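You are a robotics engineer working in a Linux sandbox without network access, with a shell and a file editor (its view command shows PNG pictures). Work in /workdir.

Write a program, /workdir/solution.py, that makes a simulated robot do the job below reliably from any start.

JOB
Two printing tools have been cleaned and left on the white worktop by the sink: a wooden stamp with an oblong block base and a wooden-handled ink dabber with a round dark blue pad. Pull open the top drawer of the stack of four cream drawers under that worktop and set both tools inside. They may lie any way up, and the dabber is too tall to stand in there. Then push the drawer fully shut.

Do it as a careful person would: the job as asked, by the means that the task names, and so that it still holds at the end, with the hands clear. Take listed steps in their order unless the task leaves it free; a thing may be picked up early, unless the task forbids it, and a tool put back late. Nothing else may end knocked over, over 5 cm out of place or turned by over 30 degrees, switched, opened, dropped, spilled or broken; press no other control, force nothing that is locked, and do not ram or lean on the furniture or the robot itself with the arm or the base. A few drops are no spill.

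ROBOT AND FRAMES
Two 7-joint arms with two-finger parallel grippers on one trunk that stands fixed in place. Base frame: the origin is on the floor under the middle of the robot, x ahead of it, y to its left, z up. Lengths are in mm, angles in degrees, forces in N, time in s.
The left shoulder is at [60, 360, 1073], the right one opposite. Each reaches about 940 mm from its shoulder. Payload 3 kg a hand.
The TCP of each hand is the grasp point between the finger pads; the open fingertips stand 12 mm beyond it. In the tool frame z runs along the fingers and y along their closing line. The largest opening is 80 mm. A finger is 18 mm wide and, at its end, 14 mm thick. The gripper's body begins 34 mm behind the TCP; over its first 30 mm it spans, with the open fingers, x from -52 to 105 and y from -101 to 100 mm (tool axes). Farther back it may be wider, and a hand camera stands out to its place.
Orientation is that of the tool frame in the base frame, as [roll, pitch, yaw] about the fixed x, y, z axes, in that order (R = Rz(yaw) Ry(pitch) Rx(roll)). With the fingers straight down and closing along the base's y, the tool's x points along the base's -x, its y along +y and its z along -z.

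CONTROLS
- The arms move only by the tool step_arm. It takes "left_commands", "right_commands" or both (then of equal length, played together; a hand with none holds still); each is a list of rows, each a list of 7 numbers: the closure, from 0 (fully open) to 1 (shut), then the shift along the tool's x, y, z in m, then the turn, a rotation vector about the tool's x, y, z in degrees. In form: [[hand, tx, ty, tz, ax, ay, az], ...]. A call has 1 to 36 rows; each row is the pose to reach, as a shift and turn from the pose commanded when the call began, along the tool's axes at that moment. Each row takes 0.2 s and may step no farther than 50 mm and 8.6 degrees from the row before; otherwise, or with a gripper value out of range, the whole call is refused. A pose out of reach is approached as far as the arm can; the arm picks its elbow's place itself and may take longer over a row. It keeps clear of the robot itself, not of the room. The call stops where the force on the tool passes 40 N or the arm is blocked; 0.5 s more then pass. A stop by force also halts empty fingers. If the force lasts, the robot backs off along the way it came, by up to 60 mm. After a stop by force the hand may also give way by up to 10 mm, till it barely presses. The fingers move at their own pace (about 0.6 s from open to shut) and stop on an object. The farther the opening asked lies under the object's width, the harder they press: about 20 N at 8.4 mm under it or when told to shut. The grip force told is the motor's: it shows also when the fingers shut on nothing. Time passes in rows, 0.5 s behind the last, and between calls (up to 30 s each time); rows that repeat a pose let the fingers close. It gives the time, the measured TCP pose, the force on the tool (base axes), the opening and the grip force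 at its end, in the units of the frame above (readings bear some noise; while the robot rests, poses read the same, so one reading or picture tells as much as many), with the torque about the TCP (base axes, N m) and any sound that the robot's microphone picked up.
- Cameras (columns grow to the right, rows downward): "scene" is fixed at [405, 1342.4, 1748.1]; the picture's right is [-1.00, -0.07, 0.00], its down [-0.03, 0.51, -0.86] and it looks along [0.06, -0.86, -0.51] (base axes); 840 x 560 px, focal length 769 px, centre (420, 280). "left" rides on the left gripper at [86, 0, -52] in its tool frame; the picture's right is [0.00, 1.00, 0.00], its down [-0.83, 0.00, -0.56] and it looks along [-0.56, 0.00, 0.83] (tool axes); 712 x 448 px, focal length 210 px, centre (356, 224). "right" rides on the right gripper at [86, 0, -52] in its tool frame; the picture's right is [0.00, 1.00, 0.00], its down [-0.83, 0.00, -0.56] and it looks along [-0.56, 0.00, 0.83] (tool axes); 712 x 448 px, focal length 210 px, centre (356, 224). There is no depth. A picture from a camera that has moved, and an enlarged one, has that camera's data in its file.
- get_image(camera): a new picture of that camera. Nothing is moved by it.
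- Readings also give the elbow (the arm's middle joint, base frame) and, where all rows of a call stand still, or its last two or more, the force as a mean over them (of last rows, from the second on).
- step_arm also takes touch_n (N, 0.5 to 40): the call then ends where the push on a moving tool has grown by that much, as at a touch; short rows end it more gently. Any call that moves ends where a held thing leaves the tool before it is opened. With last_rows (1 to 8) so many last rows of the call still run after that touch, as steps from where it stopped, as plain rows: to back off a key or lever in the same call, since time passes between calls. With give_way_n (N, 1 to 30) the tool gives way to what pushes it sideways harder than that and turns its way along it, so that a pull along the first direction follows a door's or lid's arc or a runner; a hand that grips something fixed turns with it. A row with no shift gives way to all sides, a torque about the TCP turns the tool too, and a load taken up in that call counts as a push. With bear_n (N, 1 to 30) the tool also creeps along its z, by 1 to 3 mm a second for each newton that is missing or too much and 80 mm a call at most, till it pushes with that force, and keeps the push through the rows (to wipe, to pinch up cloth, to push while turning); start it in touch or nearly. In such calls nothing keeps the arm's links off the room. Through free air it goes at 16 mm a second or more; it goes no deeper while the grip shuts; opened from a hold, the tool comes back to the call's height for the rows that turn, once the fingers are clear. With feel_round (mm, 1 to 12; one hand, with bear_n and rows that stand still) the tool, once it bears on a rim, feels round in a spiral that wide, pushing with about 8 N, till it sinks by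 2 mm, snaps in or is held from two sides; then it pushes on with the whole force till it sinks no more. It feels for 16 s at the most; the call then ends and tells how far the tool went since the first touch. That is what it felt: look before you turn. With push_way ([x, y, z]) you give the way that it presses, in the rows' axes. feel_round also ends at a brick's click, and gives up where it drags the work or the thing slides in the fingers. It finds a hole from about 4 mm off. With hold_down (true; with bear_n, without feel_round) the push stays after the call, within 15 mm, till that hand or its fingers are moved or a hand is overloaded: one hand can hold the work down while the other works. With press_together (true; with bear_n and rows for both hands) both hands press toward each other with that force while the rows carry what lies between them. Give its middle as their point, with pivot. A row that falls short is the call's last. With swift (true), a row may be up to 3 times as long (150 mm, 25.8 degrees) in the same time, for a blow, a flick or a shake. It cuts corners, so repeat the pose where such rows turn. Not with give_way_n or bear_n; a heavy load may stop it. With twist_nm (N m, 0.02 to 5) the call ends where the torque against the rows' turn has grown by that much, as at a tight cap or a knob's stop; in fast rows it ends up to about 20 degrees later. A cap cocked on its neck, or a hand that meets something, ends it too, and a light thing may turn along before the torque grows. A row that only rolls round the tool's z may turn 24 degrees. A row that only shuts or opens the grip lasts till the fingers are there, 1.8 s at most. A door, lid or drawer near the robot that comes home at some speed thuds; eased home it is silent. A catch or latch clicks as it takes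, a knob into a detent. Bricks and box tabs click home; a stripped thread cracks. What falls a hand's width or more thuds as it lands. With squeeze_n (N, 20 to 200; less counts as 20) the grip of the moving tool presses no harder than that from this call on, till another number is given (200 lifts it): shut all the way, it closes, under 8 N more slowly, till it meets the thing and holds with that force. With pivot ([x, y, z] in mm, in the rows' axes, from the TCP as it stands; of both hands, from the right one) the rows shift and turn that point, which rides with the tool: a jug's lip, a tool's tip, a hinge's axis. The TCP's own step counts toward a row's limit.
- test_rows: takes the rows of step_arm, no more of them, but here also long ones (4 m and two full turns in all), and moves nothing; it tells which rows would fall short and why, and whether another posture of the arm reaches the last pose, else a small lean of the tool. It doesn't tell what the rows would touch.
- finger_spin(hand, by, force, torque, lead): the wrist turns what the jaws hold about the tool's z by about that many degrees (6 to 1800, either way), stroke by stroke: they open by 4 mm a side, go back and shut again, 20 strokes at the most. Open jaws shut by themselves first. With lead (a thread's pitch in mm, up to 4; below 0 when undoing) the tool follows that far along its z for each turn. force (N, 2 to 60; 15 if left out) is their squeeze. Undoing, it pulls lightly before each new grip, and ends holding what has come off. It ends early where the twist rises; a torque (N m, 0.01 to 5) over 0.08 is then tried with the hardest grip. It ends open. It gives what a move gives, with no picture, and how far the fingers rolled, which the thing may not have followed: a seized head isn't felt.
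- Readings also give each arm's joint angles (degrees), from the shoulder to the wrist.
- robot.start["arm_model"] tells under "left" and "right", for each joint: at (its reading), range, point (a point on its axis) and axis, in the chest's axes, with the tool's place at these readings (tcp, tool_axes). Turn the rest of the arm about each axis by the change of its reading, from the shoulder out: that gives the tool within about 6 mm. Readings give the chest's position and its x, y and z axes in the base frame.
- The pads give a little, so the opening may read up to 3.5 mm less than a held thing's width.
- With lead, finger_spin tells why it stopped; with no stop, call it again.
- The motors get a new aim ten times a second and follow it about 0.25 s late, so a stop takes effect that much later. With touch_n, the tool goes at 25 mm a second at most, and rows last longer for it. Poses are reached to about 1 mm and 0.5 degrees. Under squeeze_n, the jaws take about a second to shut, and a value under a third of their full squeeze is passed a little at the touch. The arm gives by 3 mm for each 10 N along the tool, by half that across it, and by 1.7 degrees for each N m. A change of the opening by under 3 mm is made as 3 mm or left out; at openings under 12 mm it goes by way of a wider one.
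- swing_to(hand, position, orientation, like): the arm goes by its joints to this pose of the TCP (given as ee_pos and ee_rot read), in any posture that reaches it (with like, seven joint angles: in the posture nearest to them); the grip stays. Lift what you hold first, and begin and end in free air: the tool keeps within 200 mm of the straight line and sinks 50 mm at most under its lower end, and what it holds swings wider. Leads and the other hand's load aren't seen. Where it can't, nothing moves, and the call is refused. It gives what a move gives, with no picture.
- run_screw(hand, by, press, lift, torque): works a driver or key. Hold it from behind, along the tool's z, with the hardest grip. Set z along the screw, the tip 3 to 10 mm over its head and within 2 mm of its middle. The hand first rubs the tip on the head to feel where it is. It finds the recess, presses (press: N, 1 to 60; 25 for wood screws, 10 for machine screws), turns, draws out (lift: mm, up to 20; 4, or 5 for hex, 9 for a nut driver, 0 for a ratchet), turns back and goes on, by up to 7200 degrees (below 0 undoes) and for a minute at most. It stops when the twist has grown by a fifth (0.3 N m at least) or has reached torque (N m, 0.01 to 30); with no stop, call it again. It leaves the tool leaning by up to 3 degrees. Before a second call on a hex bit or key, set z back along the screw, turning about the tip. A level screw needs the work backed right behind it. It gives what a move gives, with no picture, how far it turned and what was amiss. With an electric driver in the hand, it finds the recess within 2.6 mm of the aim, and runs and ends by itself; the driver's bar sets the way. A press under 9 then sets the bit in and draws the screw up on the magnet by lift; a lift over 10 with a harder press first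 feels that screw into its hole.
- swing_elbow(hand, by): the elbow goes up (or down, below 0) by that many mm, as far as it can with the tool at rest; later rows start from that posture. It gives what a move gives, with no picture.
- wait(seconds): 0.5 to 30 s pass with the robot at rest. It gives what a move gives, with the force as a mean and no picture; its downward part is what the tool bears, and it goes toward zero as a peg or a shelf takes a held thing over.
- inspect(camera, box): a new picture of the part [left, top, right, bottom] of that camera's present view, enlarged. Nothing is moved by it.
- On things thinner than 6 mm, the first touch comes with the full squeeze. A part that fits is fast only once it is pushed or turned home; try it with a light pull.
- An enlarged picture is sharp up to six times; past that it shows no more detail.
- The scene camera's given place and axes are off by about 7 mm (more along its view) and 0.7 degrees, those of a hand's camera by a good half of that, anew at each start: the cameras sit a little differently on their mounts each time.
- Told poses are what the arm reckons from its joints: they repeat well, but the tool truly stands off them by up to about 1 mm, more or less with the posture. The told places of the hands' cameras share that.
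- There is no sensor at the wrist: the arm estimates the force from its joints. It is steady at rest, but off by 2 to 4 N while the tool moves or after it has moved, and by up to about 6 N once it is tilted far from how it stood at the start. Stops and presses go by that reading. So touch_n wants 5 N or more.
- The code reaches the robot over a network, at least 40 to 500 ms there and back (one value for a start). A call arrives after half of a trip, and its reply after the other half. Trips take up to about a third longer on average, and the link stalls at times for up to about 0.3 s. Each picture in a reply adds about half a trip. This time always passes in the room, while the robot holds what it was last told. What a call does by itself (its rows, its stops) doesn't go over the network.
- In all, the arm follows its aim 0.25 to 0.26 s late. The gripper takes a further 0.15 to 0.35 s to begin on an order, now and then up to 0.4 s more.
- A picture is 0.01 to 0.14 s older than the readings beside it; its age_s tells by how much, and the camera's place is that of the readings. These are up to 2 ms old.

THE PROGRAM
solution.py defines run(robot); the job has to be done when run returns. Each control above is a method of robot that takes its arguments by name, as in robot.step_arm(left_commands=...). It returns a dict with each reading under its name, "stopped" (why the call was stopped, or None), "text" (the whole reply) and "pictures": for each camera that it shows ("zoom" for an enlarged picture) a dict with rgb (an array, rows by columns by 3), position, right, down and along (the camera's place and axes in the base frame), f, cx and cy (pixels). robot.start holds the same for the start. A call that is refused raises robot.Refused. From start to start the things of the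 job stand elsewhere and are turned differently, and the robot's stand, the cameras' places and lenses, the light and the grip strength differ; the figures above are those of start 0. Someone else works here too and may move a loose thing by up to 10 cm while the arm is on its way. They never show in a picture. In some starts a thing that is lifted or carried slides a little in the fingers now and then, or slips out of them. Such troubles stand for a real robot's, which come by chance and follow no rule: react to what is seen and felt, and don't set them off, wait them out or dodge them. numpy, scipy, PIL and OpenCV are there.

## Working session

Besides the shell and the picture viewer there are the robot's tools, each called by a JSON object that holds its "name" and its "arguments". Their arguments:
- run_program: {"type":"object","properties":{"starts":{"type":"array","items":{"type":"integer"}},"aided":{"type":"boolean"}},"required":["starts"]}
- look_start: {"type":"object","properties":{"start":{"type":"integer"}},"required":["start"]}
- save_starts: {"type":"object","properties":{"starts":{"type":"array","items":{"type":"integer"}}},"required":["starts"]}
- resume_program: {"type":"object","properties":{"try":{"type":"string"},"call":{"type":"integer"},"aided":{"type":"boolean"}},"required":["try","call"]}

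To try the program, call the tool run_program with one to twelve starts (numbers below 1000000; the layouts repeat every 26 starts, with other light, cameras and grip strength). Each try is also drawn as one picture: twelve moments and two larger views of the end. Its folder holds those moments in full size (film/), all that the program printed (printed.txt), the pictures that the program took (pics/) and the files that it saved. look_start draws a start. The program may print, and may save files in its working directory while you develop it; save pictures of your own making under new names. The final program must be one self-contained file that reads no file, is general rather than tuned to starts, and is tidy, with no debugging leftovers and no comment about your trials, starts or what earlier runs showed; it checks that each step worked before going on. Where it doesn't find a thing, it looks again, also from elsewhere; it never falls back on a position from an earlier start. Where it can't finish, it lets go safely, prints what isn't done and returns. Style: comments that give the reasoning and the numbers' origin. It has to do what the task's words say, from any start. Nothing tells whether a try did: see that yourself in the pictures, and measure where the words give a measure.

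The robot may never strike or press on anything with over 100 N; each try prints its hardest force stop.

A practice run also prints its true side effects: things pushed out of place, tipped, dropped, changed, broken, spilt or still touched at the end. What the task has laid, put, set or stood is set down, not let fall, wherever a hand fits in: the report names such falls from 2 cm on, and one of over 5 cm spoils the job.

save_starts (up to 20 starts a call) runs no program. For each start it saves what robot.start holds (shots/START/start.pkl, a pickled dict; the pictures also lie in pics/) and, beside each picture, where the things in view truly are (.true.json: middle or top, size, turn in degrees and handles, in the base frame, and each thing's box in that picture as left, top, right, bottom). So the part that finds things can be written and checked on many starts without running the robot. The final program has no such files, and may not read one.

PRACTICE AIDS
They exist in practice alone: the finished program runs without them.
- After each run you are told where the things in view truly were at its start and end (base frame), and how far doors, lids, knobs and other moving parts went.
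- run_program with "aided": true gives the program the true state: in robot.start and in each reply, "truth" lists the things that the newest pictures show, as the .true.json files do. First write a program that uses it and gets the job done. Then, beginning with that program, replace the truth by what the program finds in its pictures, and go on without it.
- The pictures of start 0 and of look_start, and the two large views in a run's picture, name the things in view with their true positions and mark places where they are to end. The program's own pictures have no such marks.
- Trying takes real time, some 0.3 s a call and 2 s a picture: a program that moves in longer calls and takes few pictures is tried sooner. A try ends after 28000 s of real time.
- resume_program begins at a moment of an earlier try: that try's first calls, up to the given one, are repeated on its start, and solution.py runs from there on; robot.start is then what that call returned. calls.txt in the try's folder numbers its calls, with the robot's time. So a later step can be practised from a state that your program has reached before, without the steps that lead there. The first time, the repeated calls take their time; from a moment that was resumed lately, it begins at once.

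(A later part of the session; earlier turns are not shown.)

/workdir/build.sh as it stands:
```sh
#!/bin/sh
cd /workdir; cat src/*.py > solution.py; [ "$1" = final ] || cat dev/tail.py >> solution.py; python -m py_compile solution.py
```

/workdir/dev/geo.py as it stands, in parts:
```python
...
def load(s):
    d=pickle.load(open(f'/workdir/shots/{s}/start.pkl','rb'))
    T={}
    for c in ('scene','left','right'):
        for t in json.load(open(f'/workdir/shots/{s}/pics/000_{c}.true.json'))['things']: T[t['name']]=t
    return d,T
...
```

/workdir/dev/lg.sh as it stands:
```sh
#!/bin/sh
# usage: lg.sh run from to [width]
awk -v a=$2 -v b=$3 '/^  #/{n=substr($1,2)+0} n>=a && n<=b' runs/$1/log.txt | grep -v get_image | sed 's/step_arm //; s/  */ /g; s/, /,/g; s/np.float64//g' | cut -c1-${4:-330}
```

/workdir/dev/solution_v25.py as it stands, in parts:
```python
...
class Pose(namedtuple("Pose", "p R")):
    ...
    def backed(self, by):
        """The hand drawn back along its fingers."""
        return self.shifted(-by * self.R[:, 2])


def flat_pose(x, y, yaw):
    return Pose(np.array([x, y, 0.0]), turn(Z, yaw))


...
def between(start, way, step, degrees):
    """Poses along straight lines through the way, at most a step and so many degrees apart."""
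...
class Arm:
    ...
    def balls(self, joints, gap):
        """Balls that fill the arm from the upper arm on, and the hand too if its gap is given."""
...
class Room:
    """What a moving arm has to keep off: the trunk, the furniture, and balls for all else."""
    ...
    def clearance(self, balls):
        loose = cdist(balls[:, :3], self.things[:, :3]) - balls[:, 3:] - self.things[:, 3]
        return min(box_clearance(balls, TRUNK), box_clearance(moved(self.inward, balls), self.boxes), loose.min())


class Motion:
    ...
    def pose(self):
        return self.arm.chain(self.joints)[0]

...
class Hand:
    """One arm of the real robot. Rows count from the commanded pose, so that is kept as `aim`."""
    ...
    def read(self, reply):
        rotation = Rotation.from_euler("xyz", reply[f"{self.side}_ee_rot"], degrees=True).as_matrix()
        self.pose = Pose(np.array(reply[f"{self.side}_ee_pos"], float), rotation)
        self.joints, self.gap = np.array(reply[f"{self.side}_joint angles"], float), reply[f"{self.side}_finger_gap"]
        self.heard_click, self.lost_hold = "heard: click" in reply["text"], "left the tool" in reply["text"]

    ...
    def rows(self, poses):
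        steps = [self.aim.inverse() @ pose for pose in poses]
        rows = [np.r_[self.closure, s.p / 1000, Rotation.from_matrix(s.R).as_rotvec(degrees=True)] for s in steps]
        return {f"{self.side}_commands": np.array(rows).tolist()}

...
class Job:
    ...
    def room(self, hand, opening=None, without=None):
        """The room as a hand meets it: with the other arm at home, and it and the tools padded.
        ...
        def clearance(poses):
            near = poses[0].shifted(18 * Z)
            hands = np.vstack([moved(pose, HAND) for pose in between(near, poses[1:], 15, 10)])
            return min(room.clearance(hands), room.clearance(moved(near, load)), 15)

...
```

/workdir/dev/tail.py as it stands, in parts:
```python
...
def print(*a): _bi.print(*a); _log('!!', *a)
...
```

{"name": "run_program", "arguments": {"starts": [189,190,191,192,193,194,195,196,197,198,199,200]}}

```text
start 189: the program ran to its end; ended at 223 s after 78 calls; force stops 0; side effects: none; picture: runs/058_start189/film.png
truly, at the start (base frame, mm): top sink unit drawer middle [788.0, -27.0, 788.0], slid to 0.0 (shut 0.0, open 455.0); thank you stamp middle [809.0, -57.0, 945.0], turned 153.0 degrees; ink dabber middle [856.0, -144.0, 957.0], turned 118.0 degrees; plastic cup middle [1010.0, 85.0, 952.0], turned 90.0 degrees
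truly, at the end (base frame, mm): top sink unit drawer middle [788.0, -27.0, 788.0], slid to -0.0 (shut 0.0, open 455.0); thank you stamp middle [789.0, -113.0, 802.0], turned 153.0 degrees; ink dabber middle [703.0, 56.0, 786.0], turned 86.0 degrees
truly, parts that move: top sink unit drawer slides from 0 (shut) to 455 (open) mm: 0 at the start, 0 to 296.2 on the way, -0 at the end; second sink unit drawer slides from 0 (shut) to 455 (open) mm: 0 at the start, 0 to 0 on the way, 0 at the end; third sink unit drawer slides from 0 (shut) to 455 (open) mm: 0 at the start, 0 to 0 on the way, 0 at the end
Done: both tools are in the drawer and it is shut.

start 190: the program ran to its end; ended at 228 s after 78 calls; force stops 0; side effects: none; picture: runs/058_start190/film.png
truly, at the start (base frame, mm): top sink unit drawer middle [738.0, 23.0, 788.0], slid to 0.0 (shut 0.0, open 455.0); thank you stamp middle [571.0, 182.0, 945.0], turned -138.0 degrees; ink dabber middle [693.0, -22.0, 957.0], turned 65.0 degrees; washing-up liquid middle [1000.0, -130.0, 1022.0], turned -90.0 degrees
truly, at the end (base frame, mm): top sink unit drawer middle [738.0, 23.0, 788.0], slid to 0.0 (shut 0.0, open 455.0); thank you stamp middle [738.0, -64.0, 802.0], turned -139.0 degrees; ink dabber middle [653.0, 106.0, 786.0], turned 94.0 degrees
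truly, parts that move: top sink unit drawer slides from 0 (shut) to 455 (open) mm: 0 at the start, 0 to 297.4 on the way, 0 at the end; second sink unit drawer slides from 0 (shut) to 455 (open) mm: 0 at the start, 0 to 0 on the way, 0 at the end; third sink unit drawer slides from 0 (shut) to 455 (open) mm: 0 at the start, 0 to 0 on the way, 0 at the end
Done: both tools are in the drawer and it is shut.

start 191: the program ran to its end; ended at 232 s after 79 calls; force stops 0; side effects: none; picture: runs/058_start191/film.png
truly, at the start (base frame, mm): top sink unit drawer middle [739.0, -127.0, 788.0], slid to 0.0 (shut 0.0, open 455.0); thank you stamp middle [708.0, 11.0, 945.0], turned -153.0 degrees; ink dabber middle [818.0, -290.0, 957.0], turned -48.0 degrees
truly, at the end (base frame, mm): top sink unit drawer middle [739.0, -127.0, 788.0], slid to -0.0 (shut 0.0, open 455.0); thank you stamp middle [736.0, -40.0, 802.0], turned -153.0 degrees; ink dabber middle [658.0, -214.0, 786.0], turned -98.0 degrees
truly, parts that move: top sink unit drawer slides from 0 (shut) to 455 (open) mm: 0 at the start, 0 to 302.3 on the way, -0 at the end; second sink unit drawer slides from 0 (shut) to 455 (open) mm: 0 at the start, 0 to 0 on the way, 0 at the end; third sink unit drawer slides from 0 (shut) to 455 (open) mm: 0 at the start, 0 to 0 on the way, 0 at the end
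Done: both tools are in the drawer and it is shut.

start 192: the program ran to its end; ended at 209 s after 76 calls; force stops 0; side effects: none; picture: runs/058_start192/film.png
truly, at the start (base frame, mm): top sink unit drawer middle [738.0, 73.0, 788.0], slid to 0.0 (shut 0.0, open 455.0); thank you stamp middle [529.0, -7.0, 945.0], turned 57.0 degrees; ink dabber middle [551.0, -93.0, 957.0], turned 71.0 degrees
truly, at the end (base frame, mm): top sink unit drawer middle [738.0, 73.0, 788.0], slid to 0.0 (shut 0.0, open 455.0); thank you stamp middle [708.0, 157.0, 802.0], turned 73.0 degrees; ink dabber middle [649.0, -8.0, 786.0], turned 94.0 degrees
truly, parts that move: top sink unit drawer slides from 0 (shut) to 455 (open) mm: 0 at the start, 0 to 297.1 on the way, 0 at the end; second sink unit drawer slides from 0 (shut) to 455 (open) mm: 0 at the start, 0 to 0 on the way, 0 at the end; third sink unit drawer slides from 0 (shut) to 455 (open) mm: 0 at the start, 0 to 0 on the way, 0 at the end
Done: both tools are in the drawer and it is shut.

start 193: the program ran to its end; ended at 226 s after 81 calls; force stops 0; side effects: none; picture: runs/058_start193/film.png
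truly, at the start (base frame, mm): top sink unit drawer middle [788.0, -177.0, 788.0], slid to 0.0 (shut 0.0, open 455.0); thank you stamp middle [883.0, 39.0, 945.0], turned 1.0 degrees; ink dabber middle [796.0, 11.0, 957.0], turned -126.0 degrees; tap spout middle [1002.0, 410.0, 1182.0], turned to 0.0 degrees (shut 0.0, open 60.0)
truly, at the end (base frame, mm): top sink unit drawer middle [788.0, -177.0, 788.0], slid to 0.0 (shut 0.0, open 455.0); thank you stamp middle [773.0, -264.0, 802.0], turned -12.0 degrees
truly, parts that move: top sink unit drawer slides from 0 (shut) to 455 (open) mm: 0 at the start, 0 to 293.6 on the way, 0 at the end; tap spout turns from 0 (shut) to 60 (open) degrees: 0 at the start, 0 to 0 on the way, 0 at the end; second sink unit drawer slides from 0 (shut) to 455 (open) mm: 0 at the start, 0 to 0 on the way, 0 at the end; third sink unit drawer slides from 0 (shut) to 455 (open) mm: 0 at the start, 0 to 0 on the way, 0 at the end; tap lever turns from 0 (shut) to 40 (open) degrees: -0 at the start, -0 to -0 on the way, -0 at the end
Done: both tools are in the drawer and it is shut.

start 194: the program ran to its end; ended at 217 s after 78 calls; force stops 0; side effects: none; picture: runs/058_start194/film.png
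truly, at the start (base frame, mm): top sink unit drawer middle [788.0, -27.0, 788.0], slid to 0.0 (shut 0.0, open 455.0); thank you stamp middle [583.0, 102.0, 945.0], turned 81.0 degrees; ink dabber middle [673.0, -20.0, 957.0], turned -77.0 degrees
truly, at the end (base frame, mm): top sink unit drawer middle [788.0, -27.0, 788.0], slid to 0.0 (shut 0.0, open 455.0); thank you stamp middle [788.0, 64.0, 802.0], turned 81.0 degrees; ink dabber middle [701.0, -108.0, 786.0], turned -91.0 degrees
truly, parts that move: top sink unit drawer slides from 0 (shut) to 455 (open) mm: 0 at the start, 0 to 295.7 on the way, 0 at the end; second sink unit drawer slides from 0 (shut) to 455 (open) mm: 0 at the start, 0 to 0 on the way, 0 at the end; third sink unit drawer slides from 0 (shut) to 455 (open) mm: 0 at the start, 0 to 0 on the way, 0 at the end
Done: both tools are in the drawer and it is shut.

start 195: the program ran to its end; ended at 238 s after 79 calls; force stops 0; side effects: none; picture: runs/058_start195/film.png
truly, at the start (base frame, mm): top sink unit drawer middle [738.0, -127.0, 788.0], slid to 0.0 (shut 0.0, open 455.0); thank you stamp middle [859.0, 104.0, 945.0], turned -70.0 degrees; ink dabber middle [749.0, -170.0, 957.0], turned 57.0 degrees; plastic cup middle [960.0, 86.0, 952.0], turned 90.0 degrees; tap spout middle [952.0, 460.0, 1182.0], turned to 0.0 degrees (shut 0.0, open 60.0)
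truly, at the end (base frame, mm): top sink unit drawer middle [738.0, -127.0, 788.0], slid to 0.0 (shut 0.0, open 455.0); thank you stamp middle [741.0, -211.0, 802.0], turned -102.0 degrees; ink dabber middle [654.0, -213.0, 786.0], turned 95.0 degrees
truly, parts that move: top sink unit drawer slides from 0 (shut) to 455 (open) mm: 0 at the start, 0 to 295.6 on the way, 0 at the end; tap spout turns from 0 (shut) to 60 (open) degrees: 0 at the start, 0 to 0 on the way, 0 at the end; second sink unit drawer slides from 0 (shut) to 455 (open) mm: 0 at the start, 0 to 0 on the way, 0 at the end; third sink unit drawer slides from 0 (shut) to 455 (open) mm: 0 at the start, 0 to 0 on the way, 0 at the end; tap lever turns from 0 (shut) to 40 (open) degrees: -0 at the start, -0 to -0 on the way, -0 at the end
Done: both tools are in the drawer and it is shut.

start 196: the program ran to its end; ended at 219 s after 78 calls; force stops 0; side effects: none; picture: runs/058_start196/film.png
truly, at the start (base frame, mm): top sink unit drawer middle [738.0, 23.0, 788.0], slid to 0.0 (shut 0.0, open 455.0); thank you stamp middle [644.0, 149.0, 945.0], turned 160.0 degrees; ink dabber middle [681.0, -23.0, 957.0], turned -119.0 degrees; washing-up liquid middle [1000.0, -130.0, 1022.0], turned -90.0 degrees; plastic cup middle [960.0, 22.0, 952.0], turned 90.0 degrees
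truly, at the end (base frame, mm): top sink unit drawer middle [738.0, 23.0, 788.0], slid to 0.0 (shut 0.0, open 455.0); thank you stamp middle [737.0, 110.0, 802.0], turned 161.0 degrees; ink dabber middle [651.0, -60.0, 786.0], turned -86.0 degrees
truly, parts that move: top sink unit drawer slides from 0 (shut) to 455 (open) mm: 0 at the start, 0 to 296.1 on the way, 0 at the end; second sink unit drawer slides from 0 (shut) to 455 (open) mm: 0 at the start, 0 to 0 on the way, 0 at the end; third sink unit drawer slides from 0 (shut) to 455 (open) mm: 0 at the start, 0 to 0 on the way, 0 at the end
Done: both tools are in the drawer and it is shut.

start 197: the program ran to its end; ended at 106 s after 37 calls; force stops 0; side effects: none; picture: runs/058_start197/film.png
truly, at the start (base frame, mm): top sink unit drawer middle [503.0, -541.0, 788.0], slid to 0.0 (shut 0.0, open 455.0); thank you stamp middle [578.0, -437.0, 945.0], turned -77.0 degrees; ink dabber middle [596.0, -605.0, 957.0], turned -48.0 degrees; washing-up liquid middle [580.0, -835.0, 1022.0], turned -135.0 degrees
truly, at the end (base frame, mm): top sink unit drawer middle [503.0, -541.0, 788.0], slid to 0.1 (shut 0.0, open 455.0); thank you stamp middle [578.0, -437.0, 945.0], turned -77.0 degrees; ink dabber middle [596.0, -605.0, 957.0], turned -48.0 degrees
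truly, parts that move: top sink unit drawer slides from 0 (shut) to 455 (open) mm: 0 at the start, 0 to 79.9 on the way, 0.1 at the end; second sink unit drawer slides from 0 (shut) to 455 (open) mm: 0 at the start, 0 to 0 on the way, 0 at the end; third sink unit drawer slides from 0 (shut) to 455 (open) mm: 0 at the start, 0 to 0 on the way, 0 at the end
Giving up: the drawer meets the robot's platform after 80 mm, and the tools do not fit through the 22 mm that this leaves open.
Not done: the stamp is not put away; the ink dabber is not put away.

start 198: the program ran to its end; ended at 230 s after 79 calls; force stops 0; side effects: none; picture: runs/058_start198/film.png
truly, at the start (base frame, mm): top sink unit drawer middle [788.0, -77.0, 788.0], slid to 0.0 (shut 0.0, open 455.0); thank you stamp middle [816.0, 7.0, 945.0], turned -89.0 degrees; ink dabber middle [795.0, -100.0, 957.0], turned -121.0 degrees
truly, at the end (base frame, mm): top sink unit drawer middle [788.0, -77.0, 788.0], slid to 0.0 (shut 0.0, open 455.0); thank you stamp middle [788.0, -166.0, 802.0], turned -120.0 degrees; ink dabber middle [702.0, -165.0, 786.0], turned -85.0 degrees
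truly, parts that move: top sink unit drawer slides from 0 (shut) to 455 (open) mm: 0 at the start, 0 to 295.2 on the way, 0 at the end; second sink unit drawer slides from 0 (shut) to 455 (open) mm: 0 at the start, 0 to 0 on the way, 0 at the end; third sink unit drawer slides from 0 (shut) to 455 (open) mm: 0 at the start, 0 to 0 on the way, 0 at the end
Done: both tools are in the drawer and it is shut.

start 199: the program ran to its end; ended at 232 s after 79 calls; force stops 0; side effects: none; picture: runs/058_start199/film.png
truly, at the start (base frame, mm): top sink unit drawer middle [838.0, -127.0, 788.0], slid to 0.0 (shut 0.0, open 455.0); thank you stamp middle [724.0, 75.0, 945.0], turned -47.0 degrees; ink dabber middle [748.0, -212.0, 957.0], turned -38.0 degrees
truly, at the end (base frame, mm): top sink unit drawer middle [838.0, -127.0, 788.0], slid to 0.1 (shut 0.0, open 455.0); thank you stamp middle [808.0, -44.0, 802.0], turned -47.0 degrees; ink dabber middle [750.0, -214.0, 786.0], turned -98.0 degrees
truly, parts that move: top sink unit drawer slides from 0 (shut) to 455 (open) mm: 0 at the start, 0 to 296 on the way, 0.1 at the end; second sink unit drawer slides from 0 (shut) to 455 (open) mm: 0 at the start, 0 to 0 on the way, 0 at the end; third sink unit drawer slides from 0 (shut) to 455 (open) mm: 0 at the start, 0 to 0 on the way, 0 at the end
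Done: both tools are in the drawer and it is shut.

start 200: the program ran to its end; ended at 300 s after 101 calls; force stops 0; side effects: none; picture: runs/058_start200/film.png
truly, at the start (base frame, mm): top sink unit drawer middle [538.0, -506.0, 788.0], slid to 0.0 (shut 0.0, open 455.0); thank you stamp middle [599.0, -391.0, 945.0], turned -55.0 degrees; ink dabber middle [445.0, -610.0, 957.0], turned -104.0 degrees; washing-up liquid middle [615.0, -799.0, 1022.0], turned -135.0 degrees; plastic cup middle [793.0, -565.0, 952.0], turned 45.0 degrees
truly, at the end (base frame, mm): top sink unit drawer middle [538.0, -506.0, 788.0], slid to 0.0 (shut 0.0, open 455.0); thank you stamp middle [576.0, -335.0, 783.0], turned 26.0 degrees; ink dabber middle [576.0, -379.0, 786.0], turned -142.0 degrees
truly, parts that move: top sink unit drawer slides from 0 (shut) to 455 (open) mm: 0 at the start, 0 to 95.8 on the way, 0 at the end; second sink unit drawer slides from 0 (shut) to 455 (open) mm: 0 at the start, 0 to 0 on the way, 0 at the end; third sink unit drawer slides from 0 (shut) to 455 (open) mm: 0 at the start, 0 to 0 on the way, 0 at the end
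Looking again: the ink dabber is 88 mm from where it was seen.
Done: both tools are in the drawer and it is shut.
```

View /workdir/runs/058_start193/film.png

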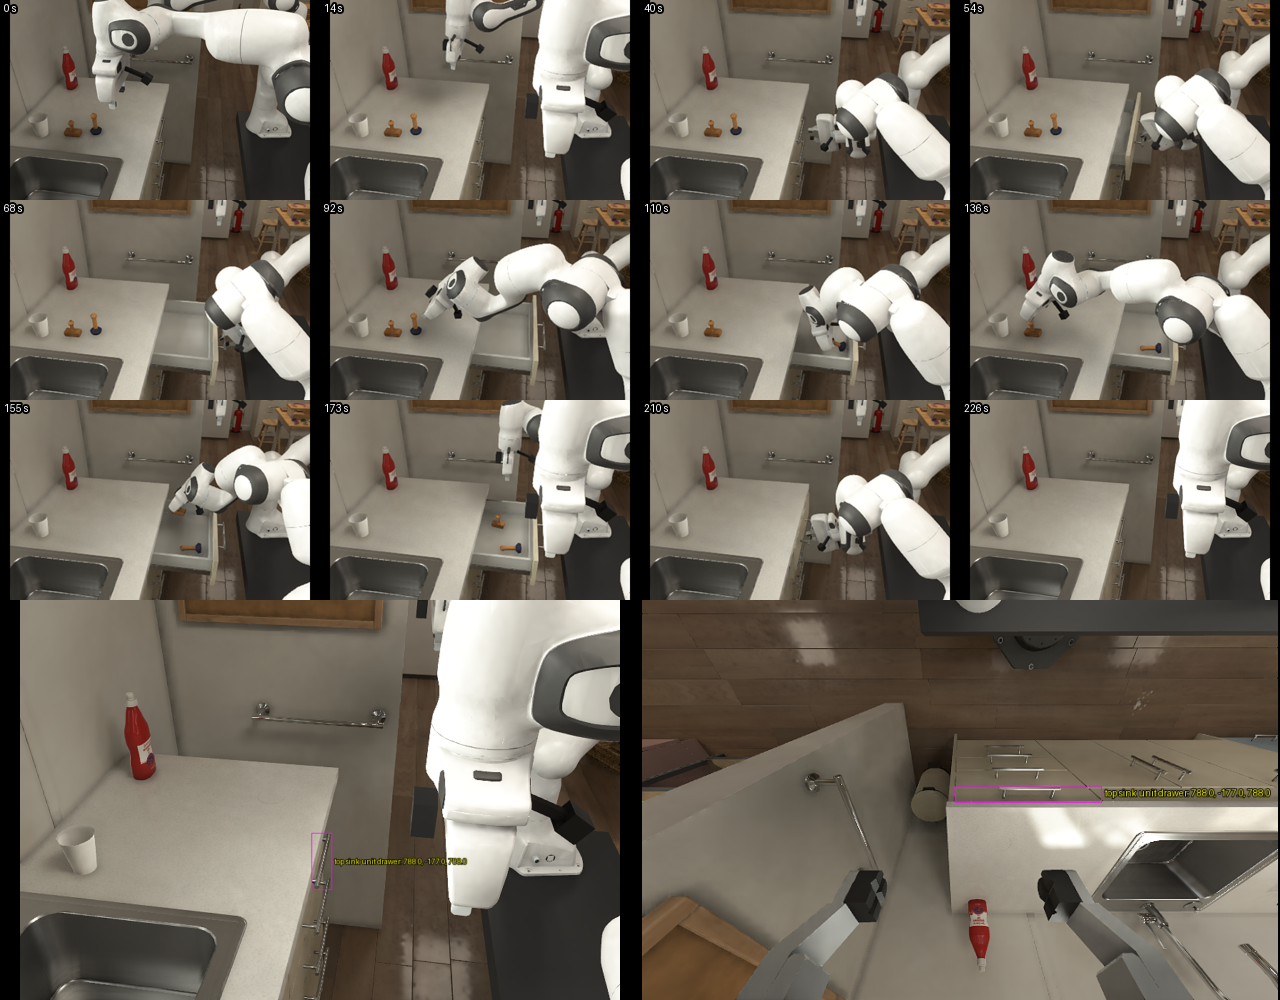

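{"name": "run_program", "arguments": {"starts": [201,202,203,204,205,206,207,208,209,210,211,212]}}

```text
start 201: the program ran to its end; ended at 225 s after 79 calls; force stops 0; side effects: none; picture: runs/059_start201/film.png
truly, at the start (base frame, mm): top sink unit drawer middle [738.0, -77.0, 788.0], slid to 0.0 (shut 0.0, open 455.0); thank you stamp middle [589.0, 104.0, 945.0], turned -156.0 degrees; ink dabber middle [651.0, -133.0, 957.0], turned -162.0 degrees; plastic cup middle [854.0, 0.0, 952.0], turned 90.0 degrees
truly, at the end (base frame, mm): top sink unit drawer middle [738.0, -77.0, 788.0], slid to 0.0 (shut 0.0, open 455.0); thank you stamp middle [722.0, -162.0, 802.0], turned -157.0 degrees; ink dabber middle [654.0, 8.0, 786.0], turned -62.0 degrees
truly, parts that move: top sink unit drawer slides from 0 (shut) to 455 (open) mm: 0 at the start, 0 to 295 on the way, 0 at the end; second sink unit drawer slides from 0 (shut) to 455 (open) mm: 0 at the start, 0 to 0 on the way, 0 at the end; third sink unit drawer slides from 0 (shut) to 455 (open) mm: 0 at the start, 0 to 0 on the way, 0 at the end
Done: both tools are in the drawer and it is shut.

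start 202: the program ran to its end; ended at 99 s after 37 calls; force stops 0; side effects: none; picture: runs/059_start202/film.png
truly, at the start (base frame, mm): top sink unit drawer middle [503.0, -541.0, 788.0], slid to 0.0 (shut 0.0, open 455.0); thank you stamp middle [605.0, -334.0, 945.0], turned 150.0 degrees; ink dabber middle [487.0, -363.0, 957.0], turned -178.0 degrees; plastic cup middle [660.0, -589.0, 952.0], turned 45.0 degrees
truly, at the end (base frame, mm): top sink unit drawer middle [503.0, -541.0, 788.0], slid to 0.1 (shut 0.0, open 455.0); thank you stamp middle [605.0, -334.0, 945.0], turned 150.0 degrees; ink dabber middle [487.0, -363.0, 957.0], turned -178.0 degrees
truly, parts that move: top sink unit drawer slides from 0 (shut) to 455 (open) mm: 0 at the start, 0 to 79.3 on the way, 0.1 at the end; second sink unit drawer slides from 0 (shut) to 455 (open) mm: 0 at the start, 0 to 0 on the way, 0 at the end; third sink unit drawer slides from 0 (shut) to 455 (open) mm: 0 at the start, 0 to 0 on the way, 0 at the end
Giving up: the drawer meets the robot's platform after 79 mm, and the tools do not fit through the 21 mm that this leaves open.
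Not done: the stamp is not put away; the ink dabber is not put away.

start 203: the program ran to its end; ended at 225 s after 79 calls; force stops 0; side effects: none; picture: runs/059_start203/film.png
truly, at the start (base frame, mm): top sink unit drawer middle [838.0, -27.0, 788.0], slid to 0.0 (shut 0.0, open 455.0); thank you stamp middle [796.0, 33.0, 945.0], turned 86.0 degrees; ink dabber middle [705.0, -31.0, 957.0], turned -58.0 degrees
truly, at the end (base frame, mm): top sink unit drawer middle [838.0, -27.0, 788.0], slid to 0.0 (shut 0.0, open 455.0); thank you stamp middle [836.0, 59.0, 802.0], turned 86.0 degrees; ink dabber middle [752.0, -112.0, 786.0], turned -95.0 degrees
truly, parts that move: top sink unit drawer slides from 0 (shut) to 455 (open) mm: 0 at the start, 0 to 295.6 on the way, 0 at the end; second sink unit drawer slides from 0 (shut) to 455 (open) mm: 0 at the start, 0 to 0 on the way, 0 at the end; third sink unit drawer slides from 0 (shut) to 455 (open) mm: 0 at the start, 0 to 0 on the way, 0 at the end
Done: both tools are in the drawer and it is shut.

start 204: the program ran to its end; ended at 212 s after 78 calls; force stops 0; side effects: none; picture: runs/059_start204/film.png
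truly, at the start (base frame, mm): top sink unit drawer middle [788.0, -77.0, 788.0], slid to 0.0 (shut 0.0, open 455.0); thank you stamp middle [600.0, -110.0, 945.0], turned -154.0 degrees; ink dabber middle [620.0, -298.0, 957.0], turned -147.0 degrees
truly, at the end (base frame, mm): top sink unit drawer middle [788.0, -77.0, 788.0], slid to 0.0 (shut 0.0, open 455.0); thank you stamp middle [787.0, 7.0, 802.0], turned -154.0 degrees; ink dabber middle [679.0, -163.0, 786.0], turned -86.0 degrees
truly, parts that move: top sink unit drawer slides from 0 (shut) to 455 (open) mm: 0 at the start, 0 to 296 on the way, 0 at the end; second sink unit drawer slides from 0 (shut) to 455 (open) mm: 0 at the start, 0 to 0 on the way, 0 at the end; third sink unit drawer slides from 0 (shut) to 455 (open) mm: 0 at the start, 0 to 0 on the way, 0 at the end
Done: both tools are in the drawer and it is shut.

start 205: the program ran to its end; ended at 231 s after 79 calls; force stops 0; side effects: none; picture: runs/059_start205/film.png
truly, at the start (base frame, mm): top sink unit drawer middle [838.0, -127.0, 788.0], slid to 0.0 (shut 0.0, open 455.0); thank you stamp middle [799.0, 147.0, 945.0], turned 145.0 degrees; ink dabber middle [765.0, -163.0, 957.0], turned 42.0 degrees
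truly, at the end (base frame, mm): top sink unit drawer middle [838.0, -127.0, 788.0], slid to 0.0 (shut 0.0, open 455.0); thank you stamp middle [835.0, -211.0, 802.0], turned 145.0 degrees; ink dabber middle [750.0, -45.0, 786.0], turned 98.0 degrees
truly, parts that move: top sink unit drawer slides from 0 (shut) to 455 (open) mm: 0 at the start, 0 to 296.7 on the way, 0 at the end; second sink unit drawer slides from 0 (shut) to 455 (open) mm: 0 at the start, 0 to 0 on the way, 0 at the end; third sink unit drawer slides from 0 (shut) to 455 (open) mm: 0 at the start, 0 to 0 on the way, 0 at the end; tap spout turns from 0 (shut) to 60 (open) degrees: 0 at the start, 0 to 0 on the way, 0 at the end; tap lever turns from 0 (shut) to 40 (open) degrees: -0 at the start, -0 to -0 on the way, -0 at the end
Done: both tools are in the drawer and it is shut.

start 206: the program ran to its end; ended at 223 s after 78 calls; force stops 0; side effects: none; picture: runs/059_start206/film.png
truly, at the start (base frame, mm): top sink unit drawer middle [738.0, 23.0, 788.0], slid to 0.0 (shut 0.0, open 455.0); thank you stamp middle [734.0, 90.0, 945.0], turned -152.0 degrees; ink dabber middle [709.0, -112.0, 957.0], turned 68.0 degrees
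truly, at the end (base frame, mm): top sink unit drawer middle [738.0, 23.0, 788.0], slid to 0.0 (shut 0.0, open 455.0); thank you stamp middle [737.0, 109.0, 802.0], turned -151.0 degrees; ink dabber middle [650.0, -60.0, 786.0], turned 94.0 degrees
truly, parts that move: top sink unit drawer slides from 0 (shut) to 455 (open) mm: 0 at the start, 0 to 296.7 on the way, 0 at the end; second sink unit drawer slides from 0 (shut) to 455 (open) mm: 0 at the start, 0 to 0 on the way, 0 at the end; third sink unit drawer slides from 0 (shut) to 455 (open) mm: 0 at the start, 0 to 0 on the way, 0 at the end
Done: both tools are in the drawer and it is shut.

start 207: the program ran to its end; ended at 231 s after 79 calls; force stops 0; side effects: none; picture: runs/059_start207/film.png
truly, at the start (base frame, mm): top sink unit drawer middle [753.0, 362.0, 788.0], slid to 0.0 (shut 0.0, open 455.0); thank you stamp middle [548.0, 289.0, 945.0], turned -64.0 degrees; ink dabber middle [804.0, 95.0, 957.0], turned -144.0 degrees
truly, at the end (base frame, mm): top sink unit drawer middle [753.0, 362.0, 788.0], slid to 0.0 (shut 0.0, open 455.0); thank you stamp middle [801.0, 291.0, 802.0], turned -94.0 degrees; ink dabber middle [615.0, 346.0, 786.0], turned 92.0 degrees
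truly, parts that move: top sink unit drawer slides from 0 (shut) to 455 (open) mm: 0 at the start, 0 to 296.1 on the way, 0 at the end; second sink unit drawer slides from 0 (shut) to 455 (open) mm: 0 at the start, 0 to 0 on the way, 0 at the end; third sink unit drawer slides from 0 (shut) to 455 (open) mm: 0 at the start, 0 to 0 on the way, 0 at the end
Done: both tools are in the drawer and it is shut.

start 208: the program ran to its end; ended at 266 s after 89 calls; force stops 1, the hardest at 44 N; side effects: none; picture: runs/059_start208/film.png
truly, at the start (base frame, mm): top sink unit drawer middle [788.0, 123.0, 788.0], slid to 0.0 (shut 0.0, open 455.0); thank you stamp middle [745.0, 106.0, 945.0], turned 147.0 degrees; ink dabber middle [872.0, -42.0, 957.0], turned 164.0 degrees; washing-up liquid middle [1050.0, -30.0, 1022.0], turned -90.0 degrees
truly, at the end (base frame, mm): top sink unit drawer middle [788.0, 123.0, 788.0], slid to 0.0 (shut 0.0, open 455.0); thank you stamp middle [785.0, 35.0, 802.0], turned 147.0 degrees; ink dabber middle [704.0, 199.0, 786.0], turned 17.0 degrees
truly, parts that move: top sink unit drawer slides from 0 (shut) to 455 (open) mm: 0 at the start, 0 to 296 on the way, 0 at the end; second sink unit drawer slides from 0 (shut) to 455 (open) mm: 0 at the start, 0 to 0 on the way, 0 at the end; third sink unit drawer slides from 0 (shut) to 455 (open) mm: 0 at the start, 0 to 0 on the way, 0 at the end
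Looking again: the right hand stopped early (stopped in row 9 (right hand): the force on the tool passed its limit at 44 N (the readings are from after the stop); the commanded pose is now the measured one).
Done: both tools are in the drawer and it is shut.

start 209: the program ran to its end; ended at 232 s after 79 calls; force stops 0; side effects: none; picture: runs/059_start209/film.png
truly, at the start (base frame, mm): top sink unit drawer middle [838.0, 73.0, 788.0], slid to 0.0 (shut 0.0, open 455.0); thank you stamp middle [844.0, 80.0, 945.0], turned 42.0 degrees; ink dabber middle [681.0, -89.0, 957.0], turned -79.0 degrees
truly, at the end (base frame, mm): top sink unit drawer middle [838.0, 73.0, 788.0], slid to 0.0 (shut 0.0, open 455.0); thank you stamp middle [818.0, 161.0, 802.0], turned 9.0 degrees; ink dabber middle [749.0, -12.0, 786.0], turned -92.0 degrees
truly, parts that move: top sink unit drawer slides from 0 (shut) to 455 (open) mm: 0 at the start, 0 to 295.3 on the way, 0 at the end; second sink unit drawer slides from 0 (shut) to 455 (open) mm: 0 at the start, 0 to 0 on the way, 0 at the end; third sink unit drawer slides from 0 (shut) to 455 (open) mm: 0 at the start, 0 to 0 on the way, 0 at the end
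Done: both tools are in the drawer and it is shut.

start 210: the program ran to its end; ended at 216 s after 78 calls; force stops 0; side effects: none; picture: runs/059_start210/film.png
truly, at the start (base frame, mm): top sink unit drawer middle [788.0, -77.0, 788.0], slid to 0.0 (shut 0.0, open 455.0); thank you stamp middle [684.0, -84.0, 945.0], turned 62.0 degrees; ink dabber middle [773.0, -297.0, 957.0], turned 157.0 degrees
truly, at the end (base frame, mm): top sink unit drawer middle [788.0, -77.0, 788.0], slid to 0.0 (shut 0.0, open 455.0); thank you stamp middle [786.0, -162.0, 802.0], turned 61.0 degrees; ink dabber middle [703.0, 11.0, 786.0], turned 73.0 degrees
truly, parts that move: top sink unit drawer slides from 0 (shut) to 455 (open) mm: 0 at the start, 0 to 296.2 on the way, 0 at the end; second sink unit drawer slides from 0 (shut) to 455 (open) mm: 0 at the start, 0 to 0 on the way, 0 at the end; third sink unit drawer slides from 0 (shut) to 455 (open) mm: 0 at the start, 0 to 0 on the way, 0 at the end
Done: both tools are in the drawer and it is shut.

start 211: the program ran to its end; ended at 218 s after 78 calls; force stops 0; side effects: none; picture: runs/059_start211/film.png
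truly, at the start (base frame, mm): top sink unit drawer middle [788.0, -77.0, 788.0], slid to 0.0 (shut 0.0, open 455.0); thank you stamp middle [704.0, -17.0, 945.0], turned -53.0 degrees; ink dabber middle [597.0, -164.0, 957.0], turned 40.0 degrees
truly, at the end (base frame, mm): top sink unit drawer middle [788.0, -77.0, 788.0], slid to 0.0 (shut 0.0, open 455.0); thank you stamp middle [789.0, 8.0, 802.0], turned -55.0 degrees; ink dabber middle [705.0, -168.0, 786.0], turned 95.0 degrees
truly, parts that move: top sink unit drawer slides from 0 (shut) to 455 (open) mm: 0 at the start, 0 to 296.8 on the way, 0 at the end; second sink unit drawer slides from 0 (shut) to 455 (open) mm: 0 at the start, 0 to 0 on the way, 0 at the end; third sink unit drawer slides from 0 (shut) to 455 (open) mm: 0 at the start, 0 to 0 on the way, 0 at the end
Done: both tools are in the drawer and it is shut.

start 212: the program ran to its end; ended at 208 s after 76 calls; force stops 0; side effects: none; picture: runs/059_start212/film.png
truly, at the start (base frame, mm): top sink unit drawer middle [738.0, 73.0, 788.0], slid to 0.0 (shut 0.0, open 455.0); thank you stamp middle [531.0, 129.0, 945.0], turned 54.0 degrees; ink dabber middle [528.0, -138.0, 957.0], turned -156.0 degrees; plastic cup middle [870.0, 150.0, 952.0], turned 90.0 degrees
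truly, at the end (base frame, mm): top sink unit drawer middle [738.0, 73.0, 788.0], slid to -0.0 (shut 0.0, open 455.0); thank you stamp middle [737.0, -16.0, 802.0], turned 54.0 degrees; ink dabber middle [630.0, 155.0, 786.0], turned -84.0 degrees
truly, parts that move: top sink unit drawer slides from 0 (shut) to 455 (open) mm: 0 at the start, 0 to 296.8 on the way, -0 at the end; second sink unit drawer slides from 0 (shut) to 455 (open) mm: 0 at the start, 0 to 0 on the way, 0 at the end; third sink unit drawer slides from 0 (shut) to 455 (open) mm: 0 at the start, 0 to 0 on the way, 0 at the end
Done: both tools are in the drawer and it is shut.
```

```bash
cd /workdir && ls runs/058_start193/pics | grep png
```

```text
000_left.png
000_right.png
000_scene.png
006_right.png
039_left.png
041_left.png
056_left.png
062_left.png
064_left.png
083_right.png
```

View /workdir/runs/059_start208/film.png

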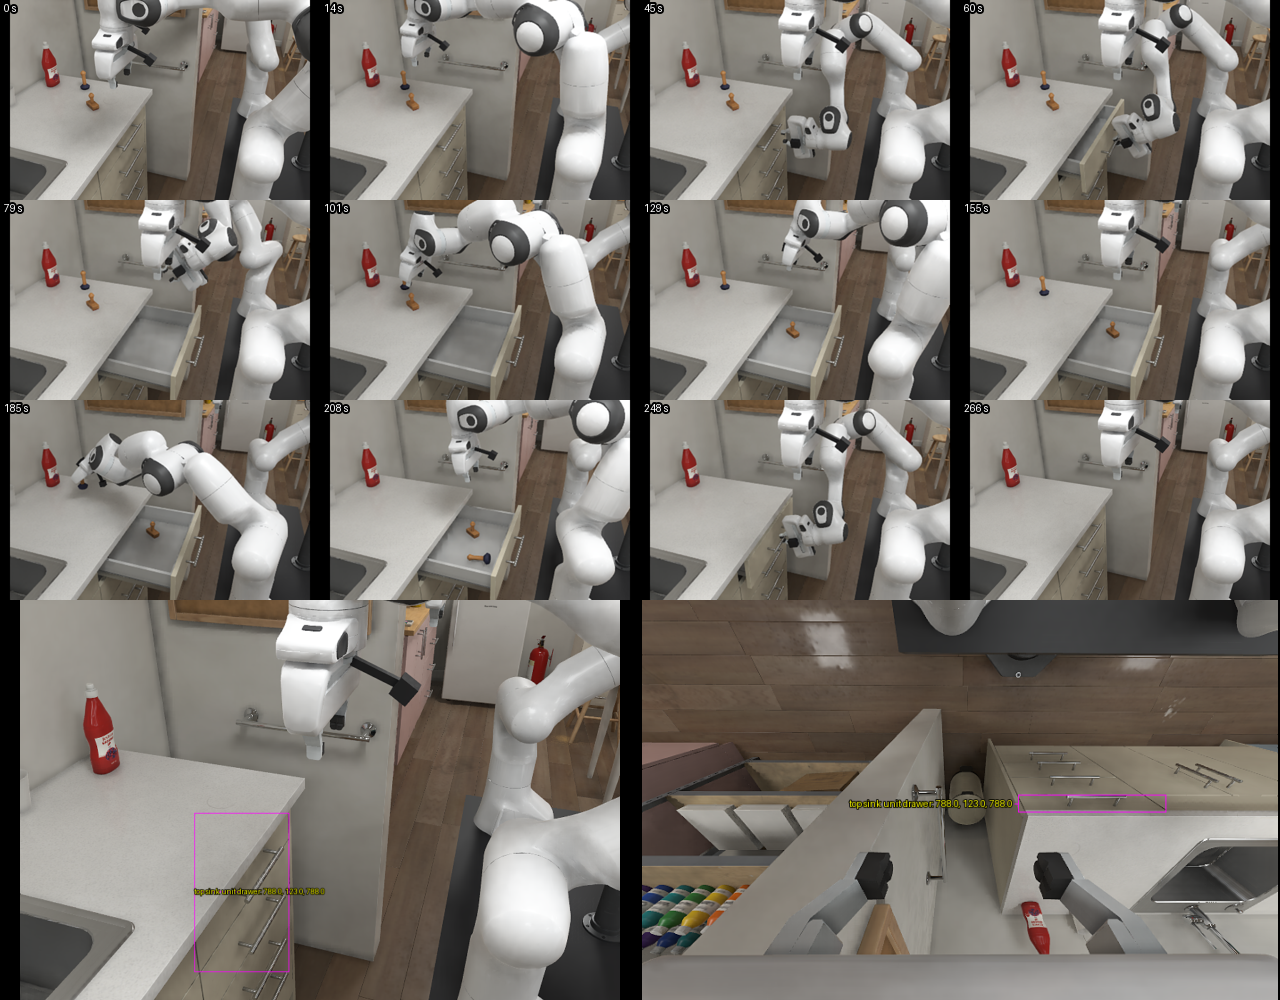

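```bash
cd /workdir && ls runs/059_start208 runs/059_start208/pics | grep -v json | tr '\n' ' '; echo; sed -n 30,75p runs/059_start208/calls.txt | cut -c1-220
```

```text
runs/059_start208: calls.txt film film.png pics printed.txt solution.py  runs/059_start208/pics: 000_left.png 000_right.png 000_scene.png 006_left.png 039_left.png 041_left.png 056_left.png 060_right.png 068_left.png 073_left.png 076_left.png 092_left.png 
30 106.6 s step_arm
31 110.8 s step_arm
32 112.2 s step_arm
33 114.6 s step_arm
34 120.6 s step_arm
35 122.7 s step_arm
36 124.5 s step_arm
37 124.8 s test_rows
38 129.0 s step_arm
39 130.9 s step_arm
40 132.6 s step_arm
41 132.9 s get_image
42 135.1 s swing_to
43 143.6 s step_arm
44 143.9 s get_image
45 147.0 s step_arm
46 147.3 s test_rows
47 149.6 s step_arm
48 155.4 s step_arm
49 156.6 s swing_to
50 160.3 s step_arm
51 160.6 s get_image
52 162.8 s swing_to
53 164.6 s swing_to
54 172.3 s step_arm
55 172.5 s get_image
56 175.9 s step_arm
57 176.1 s get_image
58 177.6 s step_arm
59 181.8 s step_arm
60 183.2 s step_arm
61 185.2 s step_arm
62 193.2 s step_arm
63 194.6 s step_arm
64 197.3 s step_arm
65 199.7 s step_arm
66 200.1 s test_rows
67 204.4 s step_arm
68 206.2 s step_arm
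69 207.8 s step_arm
70 208.0 s get_image
71 210.6 s swing_to
72 214.5 s step_arm
73 216.5 s swing_to
74 218.5 s swing_to
75 220.7 s swing_to
```

View /workdir/runs/059_start208/pics/060_right.png

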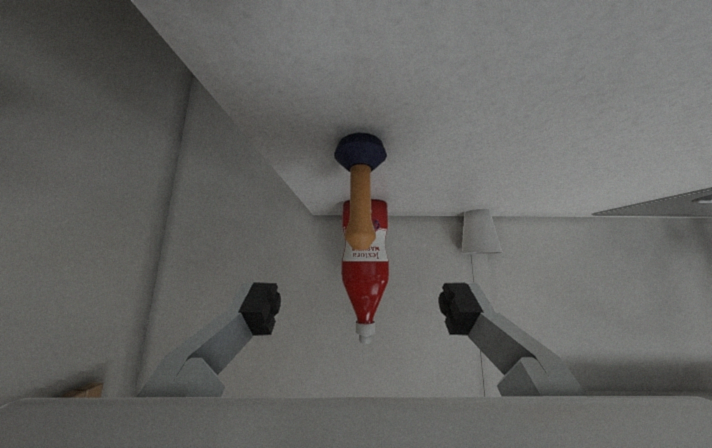

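```bash
cd /workdir && cat runs/059_start208/pics/060_right.json; ./build.sh
```

```text
{"position": [699.4, -42.0, 1014.9], "right": [0.0041, 1.0, -0.0047], "down": [0.1947, 0.0038, 0.9808], "along": [0.9808, -0.0049, -0.1947], "f": 209.6, "cx": 356.0, "cy": 224.0, "age_s": 0.045}
```

{"name": "run_program", "arguments": {"starts": [208], "aided": true}}

```text
start 208: the program ran to its end; ended at 231 s after 79 calls; force stops 0; side effects: none; picture: runs/060_start208/film.png
truly, at the start (base frame, mm): top sink unit drawer middle [788.0, 123.0, 788.0], slid to 0.0 (shut 0.0, open 455.0); thank you stamp middle [745.0, 106.0, 945.0], turned 147.0 degrees; ink dabber middle [872.0, -42.0, 957.0], turned 164.0 degrees; washing-up liquid middle [1050.0, -30.0, 1022.0], turned -90.0 degrees
truly, at the end (base frame, mm): top sink unit drawer middle [788.0, 123.0, 788.0], slid to 0.0 (shut 0.0, open 455.0); thank you stamp middle [785.0, 204.0, 802.0], turned 146.0 degrees; ink dabber middle [702.0, 33.0, 786.0], turned 47.0 degrees
truly, parts that move: top sink unit drawer slides from 0 (shut) to 455 (open) mm: 0 at the start, 0 to 296.2 on the way, 0 at the end; second sink unit drawer slides from 0 (shut) to 455 (open) mm: 0 at the start, 0 to 0 on the way, 0 at the end; third sink unit drawer slides from 0 (shut) to 455 (open) mm: 0 at the start, 0 to 0 on the way, 0 at the end
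Done: both tools are in the drawer and it is shut.
```

```bash
cd /workdir && grep -n "cabinet\|plan_pick\|plan_setting 0\|find" runs/060_start208/log.txt | cut -c1-200 | grep -v None | head -20
python - <<'E'
import pickle,re
st=pickle.load(open('shots/2002/start.pkl','rb'))
keep={k:st[k] for k in ('arm_model','chest position','chest axes')}
src=open('dev/solution_v25.py').read()
src+=f'''

KEEP={keep!r}
def run(robot):
    np.set_printoptions(precision=1,suppress=True,linewidth=200)
    from PIL import Image
    r=robot.wait(seconds=0.5)
    class R:
        start={{**KEEP,**r}}; Refused=robot.Refused
        def __getattr__(s,n): return getattr(robot,n)
    h=Hand(R(),'right')
    cab=flat_pose(CABX,CABY,0); room=Room(cab,296,np.array([[0,0,-1e4,1.]]))
    def show(rep):
        h.read(rep); b=h.arm.balls(h.joints,80); c=[room.clearance(x[None]) for x in b]; k=int(np.argmin(c))
        print(h.pose.p,rep['right_force'],h.joints,rep['right_elbow'],'model',round(c[k]),k,b[k],rep['stopped'],[l for l in rep['text'].split(chr(10)) if not l.startswith(('left_','right_','time','chest'))])
    show(r); print('left',r['left_ee_pos'],r['left_elbow'])
    g=h.pose.backed(-100)
    poses=between(h.aim,[g.backed(60)],15,7)+[g.backed(60)]+between(g.backed(60),[g],15,7)+[g]
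    rep=robot.step_arm(**h.rows(poses)); show(rep)
    for cam in ('scene','left','right'): robot.get_image(camera=cam)
'''
open('dev/probe208.py','w').write(src)
E

```

```text
1:> cabinet (array([550.6, 118.9,   0. ]), np.float64(0.0)) true bar at [  1.4   4.1 805. ]
6:> cabinet (array([550.4, 120. ,   0. ]), np.float64(-0.05)) true bar at [  1.6   3.  805. ]
7:> find1 stamp z910: c[193.1 -14.  945. ] up True m 0.88 err [-1.5 -0.1  0. ] tilt 0
8:> find2 ink dabber z910: c[ 318.1 -162.4  957.5] up True m 0.83 err [-3.6 -0.6  0.5] tilt 0
9:> find3 ink dabber z910: c[ 318.  -162.2  957.5] up True m 0.83 err [-3.8 -0.5  0.5] tilt 0
32:> plan_setting 0.8s (22, '[192.5 -13.9 994. ] head -0 tilt 15', '[-60.  85. 835.] head 0 tilt 15', '[-60.  85. 815.] head 0 tilt 15')
33:> plan_pick 6.2s (20, 'left', 'stamp', '[193.1 -14.  959. ] head 0 tilt 15')
36:> find4 stamp z910: c[194.2 -13.3 945. ] up True m 0.90 err [-0.4  0.6  0. ] tilt 0
39:> find5 stamp z910: c[194.6 -13.3 945. ] up True m 0.90 err [-0.   0.6  0. ] tilt 0
43:> plan_setting 0.7s (22, '[192.3 -15.4 992.5] head -0 tilt 14', '[-60.   85.  833.4] head 0 tilt 14', '[-60.   85.  813.4] head 0 tilt 14')
53:> find6 stamp z768: c[-62.7  83.8 803. ] up True m 0.86 err [-1.2 -0.1  1. ] tilt 0
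55:> plan_setting 0.4s (33, '[ 317.9 -162.3 1005. ] head -0 tilt 45', '[-150.   -85.   823.7] head 0 tilt -25', '[-138.5  -85.   787. ] head 0 tilt -25')
56:> plan_pick 3.2s (16, 'right', 'ink dabber', '[ 318.  -162.2  970. ] head 0 tilt 45')
59:> find7 ink dabber z910: c[ 319.5 -162.2  957.5] up True m 0.88 err [-2.3 -0.4  0.5] tilt 0
62:> find8 ink dabber z910: c[ 321.2 -161.7  957.5] up True m 0.92 err [-0.6  0.   0.5] tilt 0
66:> plan_setting 0.5s (33, '[ 321.2 -162.  1004.4] head -0 tilt 45', '[-150.   -85.   823.1] head 0 tilt -25', '[-138.9  -85.   787. ] head 0 tilt -25')
77:> find9 ink dabber z768: c[-145.7  -88.1  785.1] up False m 0.82 err [-1.4 -1.  -0.9] tilt 98
```

```bash
cd /workdir && sed -i 's/CABX,CABY/552,123/' dev/probe208.py && cp dev/probe208.py solution.py && sh dev/lg.sh 060_start208 40 47 260
```

```text
 #40 125.3 l c[-110.9 -1.4 1119.2] F[0.8,2.1,-0.2] gap 80.0 q[13,-19,17,131,5,67,27] 
> find6 stamp z768: c[-62.7 83.8 803. ] up True m 0.86 err [-1.2 -0.1 1. ] tilt 0
 #42 127.7 swing_to l c[-220.6 280.4 1279.2] F[0.7,-0.5,-1.8] gap 80.0 q[0,-48,-4,129,-3,99,-3] 
> plan_setting 0.4s (33,'[ 317.9 -162.3 1005. ] head -0 tilt 45','[-150. -85. 823.7] head 0 tilt -25','[-138.5 -85. 787. ] head 0 tilt -25')
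> plan_pick 3.2s (16,'right','ink dabber','[ 318. -162.2 970. ] head 0 tilt 45')
 #43 135.8 r c[ 246.5 -162.9 1039.9] F[2.0,1.3,0.4] gap 80.0 q[18,33,6,88,-53,24,65] 
> find7 ink dabber z910: c[ 319.5 -162.2 957.5] up True m 0.88 err [-2.3 -0.4 0.5] tilt 0
 #45 139.4 r c[ 319.6 -163.5 970.1] F[1.2,1.7,-0.8] gap 80.0 q[17,52,6,67,-50,24,58] 
> find8 ink dabber z910: c[ 321.2 -161.7 957.5] up True m 0.92 err [-0.6 0. 0.5] tilt 0
 #47 141.3 r c[ 321.4 -162.8 969.7] F[1.0,2.1,0.1] gap 80.0 q[17,53,6,66,-49,25,58] 
```

{"name": "resume_program", "arguments": {"try": "059_start208", "call": 44}}

```text
start 208: the program ran to its end; ended at 149 s after 5 calls; force stops 1, the hardest at 47 N; side effects: dabber is still touched; picture: runs/061_start208/film.png
truly, at the start (base frame, mm): top sink unit drawer middle [788.0, 123.0, 788.0], slid to 0.0 (shut 0.0, open 455.0); thank you stamp middle [745.0, 106.0, 945.0], turned 147.0 degrees; ink dabber middle [872.0, -42.0, 957.0], turned 164.0 degrees; washing-up liquid middle [1050.0, -30.0, 1022.0], turned -90.0 degrees
truly, at the end (base frame, mm): top sink unit drawer middle [493.0, 123.0, 788.0], slid to 295.7 (shut 0.0, open 455.0); thank you stamp middle [489.0, 35.0, 802.0], turned 147.0 degrees; top sink unit drawer inside top [557.0, 123.0, 768.0], turned -90.0 degrees; ink dabber middle [856.0, 16.0, 960.0], turned 163.0 degrees; washing-up liquid middle [1050.0, -30.0, 1022.0], turned -90.0 degrees; plastic cup middle [1111.0, 200.0, 952.0], turned 90.0 degrees; second sink unit drawer middle [788.0, 123.0, 642.0], slid to 0.0 (shut 0.0, open 455.0)
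truly, parts that move: top sink unit drawer slides from 0 (shut) to 455 (open) mm: 0 at the start, 0 to 295.7 on the way, 295.7 at the end; second sink unit drawer slides from 0 (shut) to 455 (open) mm: 0 at the start, 0 to 0 on the way, 0 at the end; third sink unit drawer slides from 0 (shut) to 455 (open) mm: 0 at the start, 0 to 0 on the way, 0 at the end
[ 797.8  -43.2 1038.7] [1.5, 2.5, 0.9] [ 17.8  33.7   6.7  88.1 -52.7  24.5  64.6] [289.0, -276.1, 1290.9] model 72 6 [ 306.6 -317.4 1287.4   70. ] None []
left [329.5, 400.7, 1279.5] [-123.0, 367.1, 1342.9]
[ 858.7  -38.7 1015.3] [1.6, 0.5, 3.7] [ 15.9  46.5   7.5  72.7 -48.9  20.6  60.6] [331.8, -271.3, 1231.1] model 52 6 [ 347.7 -313.  1226.8   70. ] stopped in row 9 (right hand): the force on the tool passed its limit at 47 N (the readings are from after the stop); the commanded pose is now the measured one ["right joints allow a turn about the tool's z of: [110.0, -270.0]", 'stops so far: 1, the hardest at 47 N', 'stopped in row 9 (right hand): the force on the tool passed its limit at 47 N (the readings are from after the stop); the commanded pose is now the measured one']
```

```bash
cd /workdir && ./build.sh final; ls runs/061_start208/pics runs/061_start208/film | grep -v json | tr '\n' ' '; python - <<'E'
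from PIL import Image
import glob
f=sorted(glob.glob('/workdir/runs/061_start208/pics/*_right.png'))[-1]
a=Image.open(f); b=Image.open('/workdir/runs/059_start208/pics/068_left.png')
im=Image.new('RGB',(1424,448)); im.paste(a,(0,0)); im.paste(b,(712,0)); im.save('/workdir/dev/s208.png')
E
```

```text
runs/061_start208/film: 00_0s.png 01_14s.png 02_25s.png 03_45s.png 04_60s.png 05_68s.png 06_79s.png 07_85s.png 08_111s.png 09_129s.png 10_144s.png 11_149s.png  runs/061_start208/pics: 061_right.png 064_scene.png 065_left.png 066_right.png 
```

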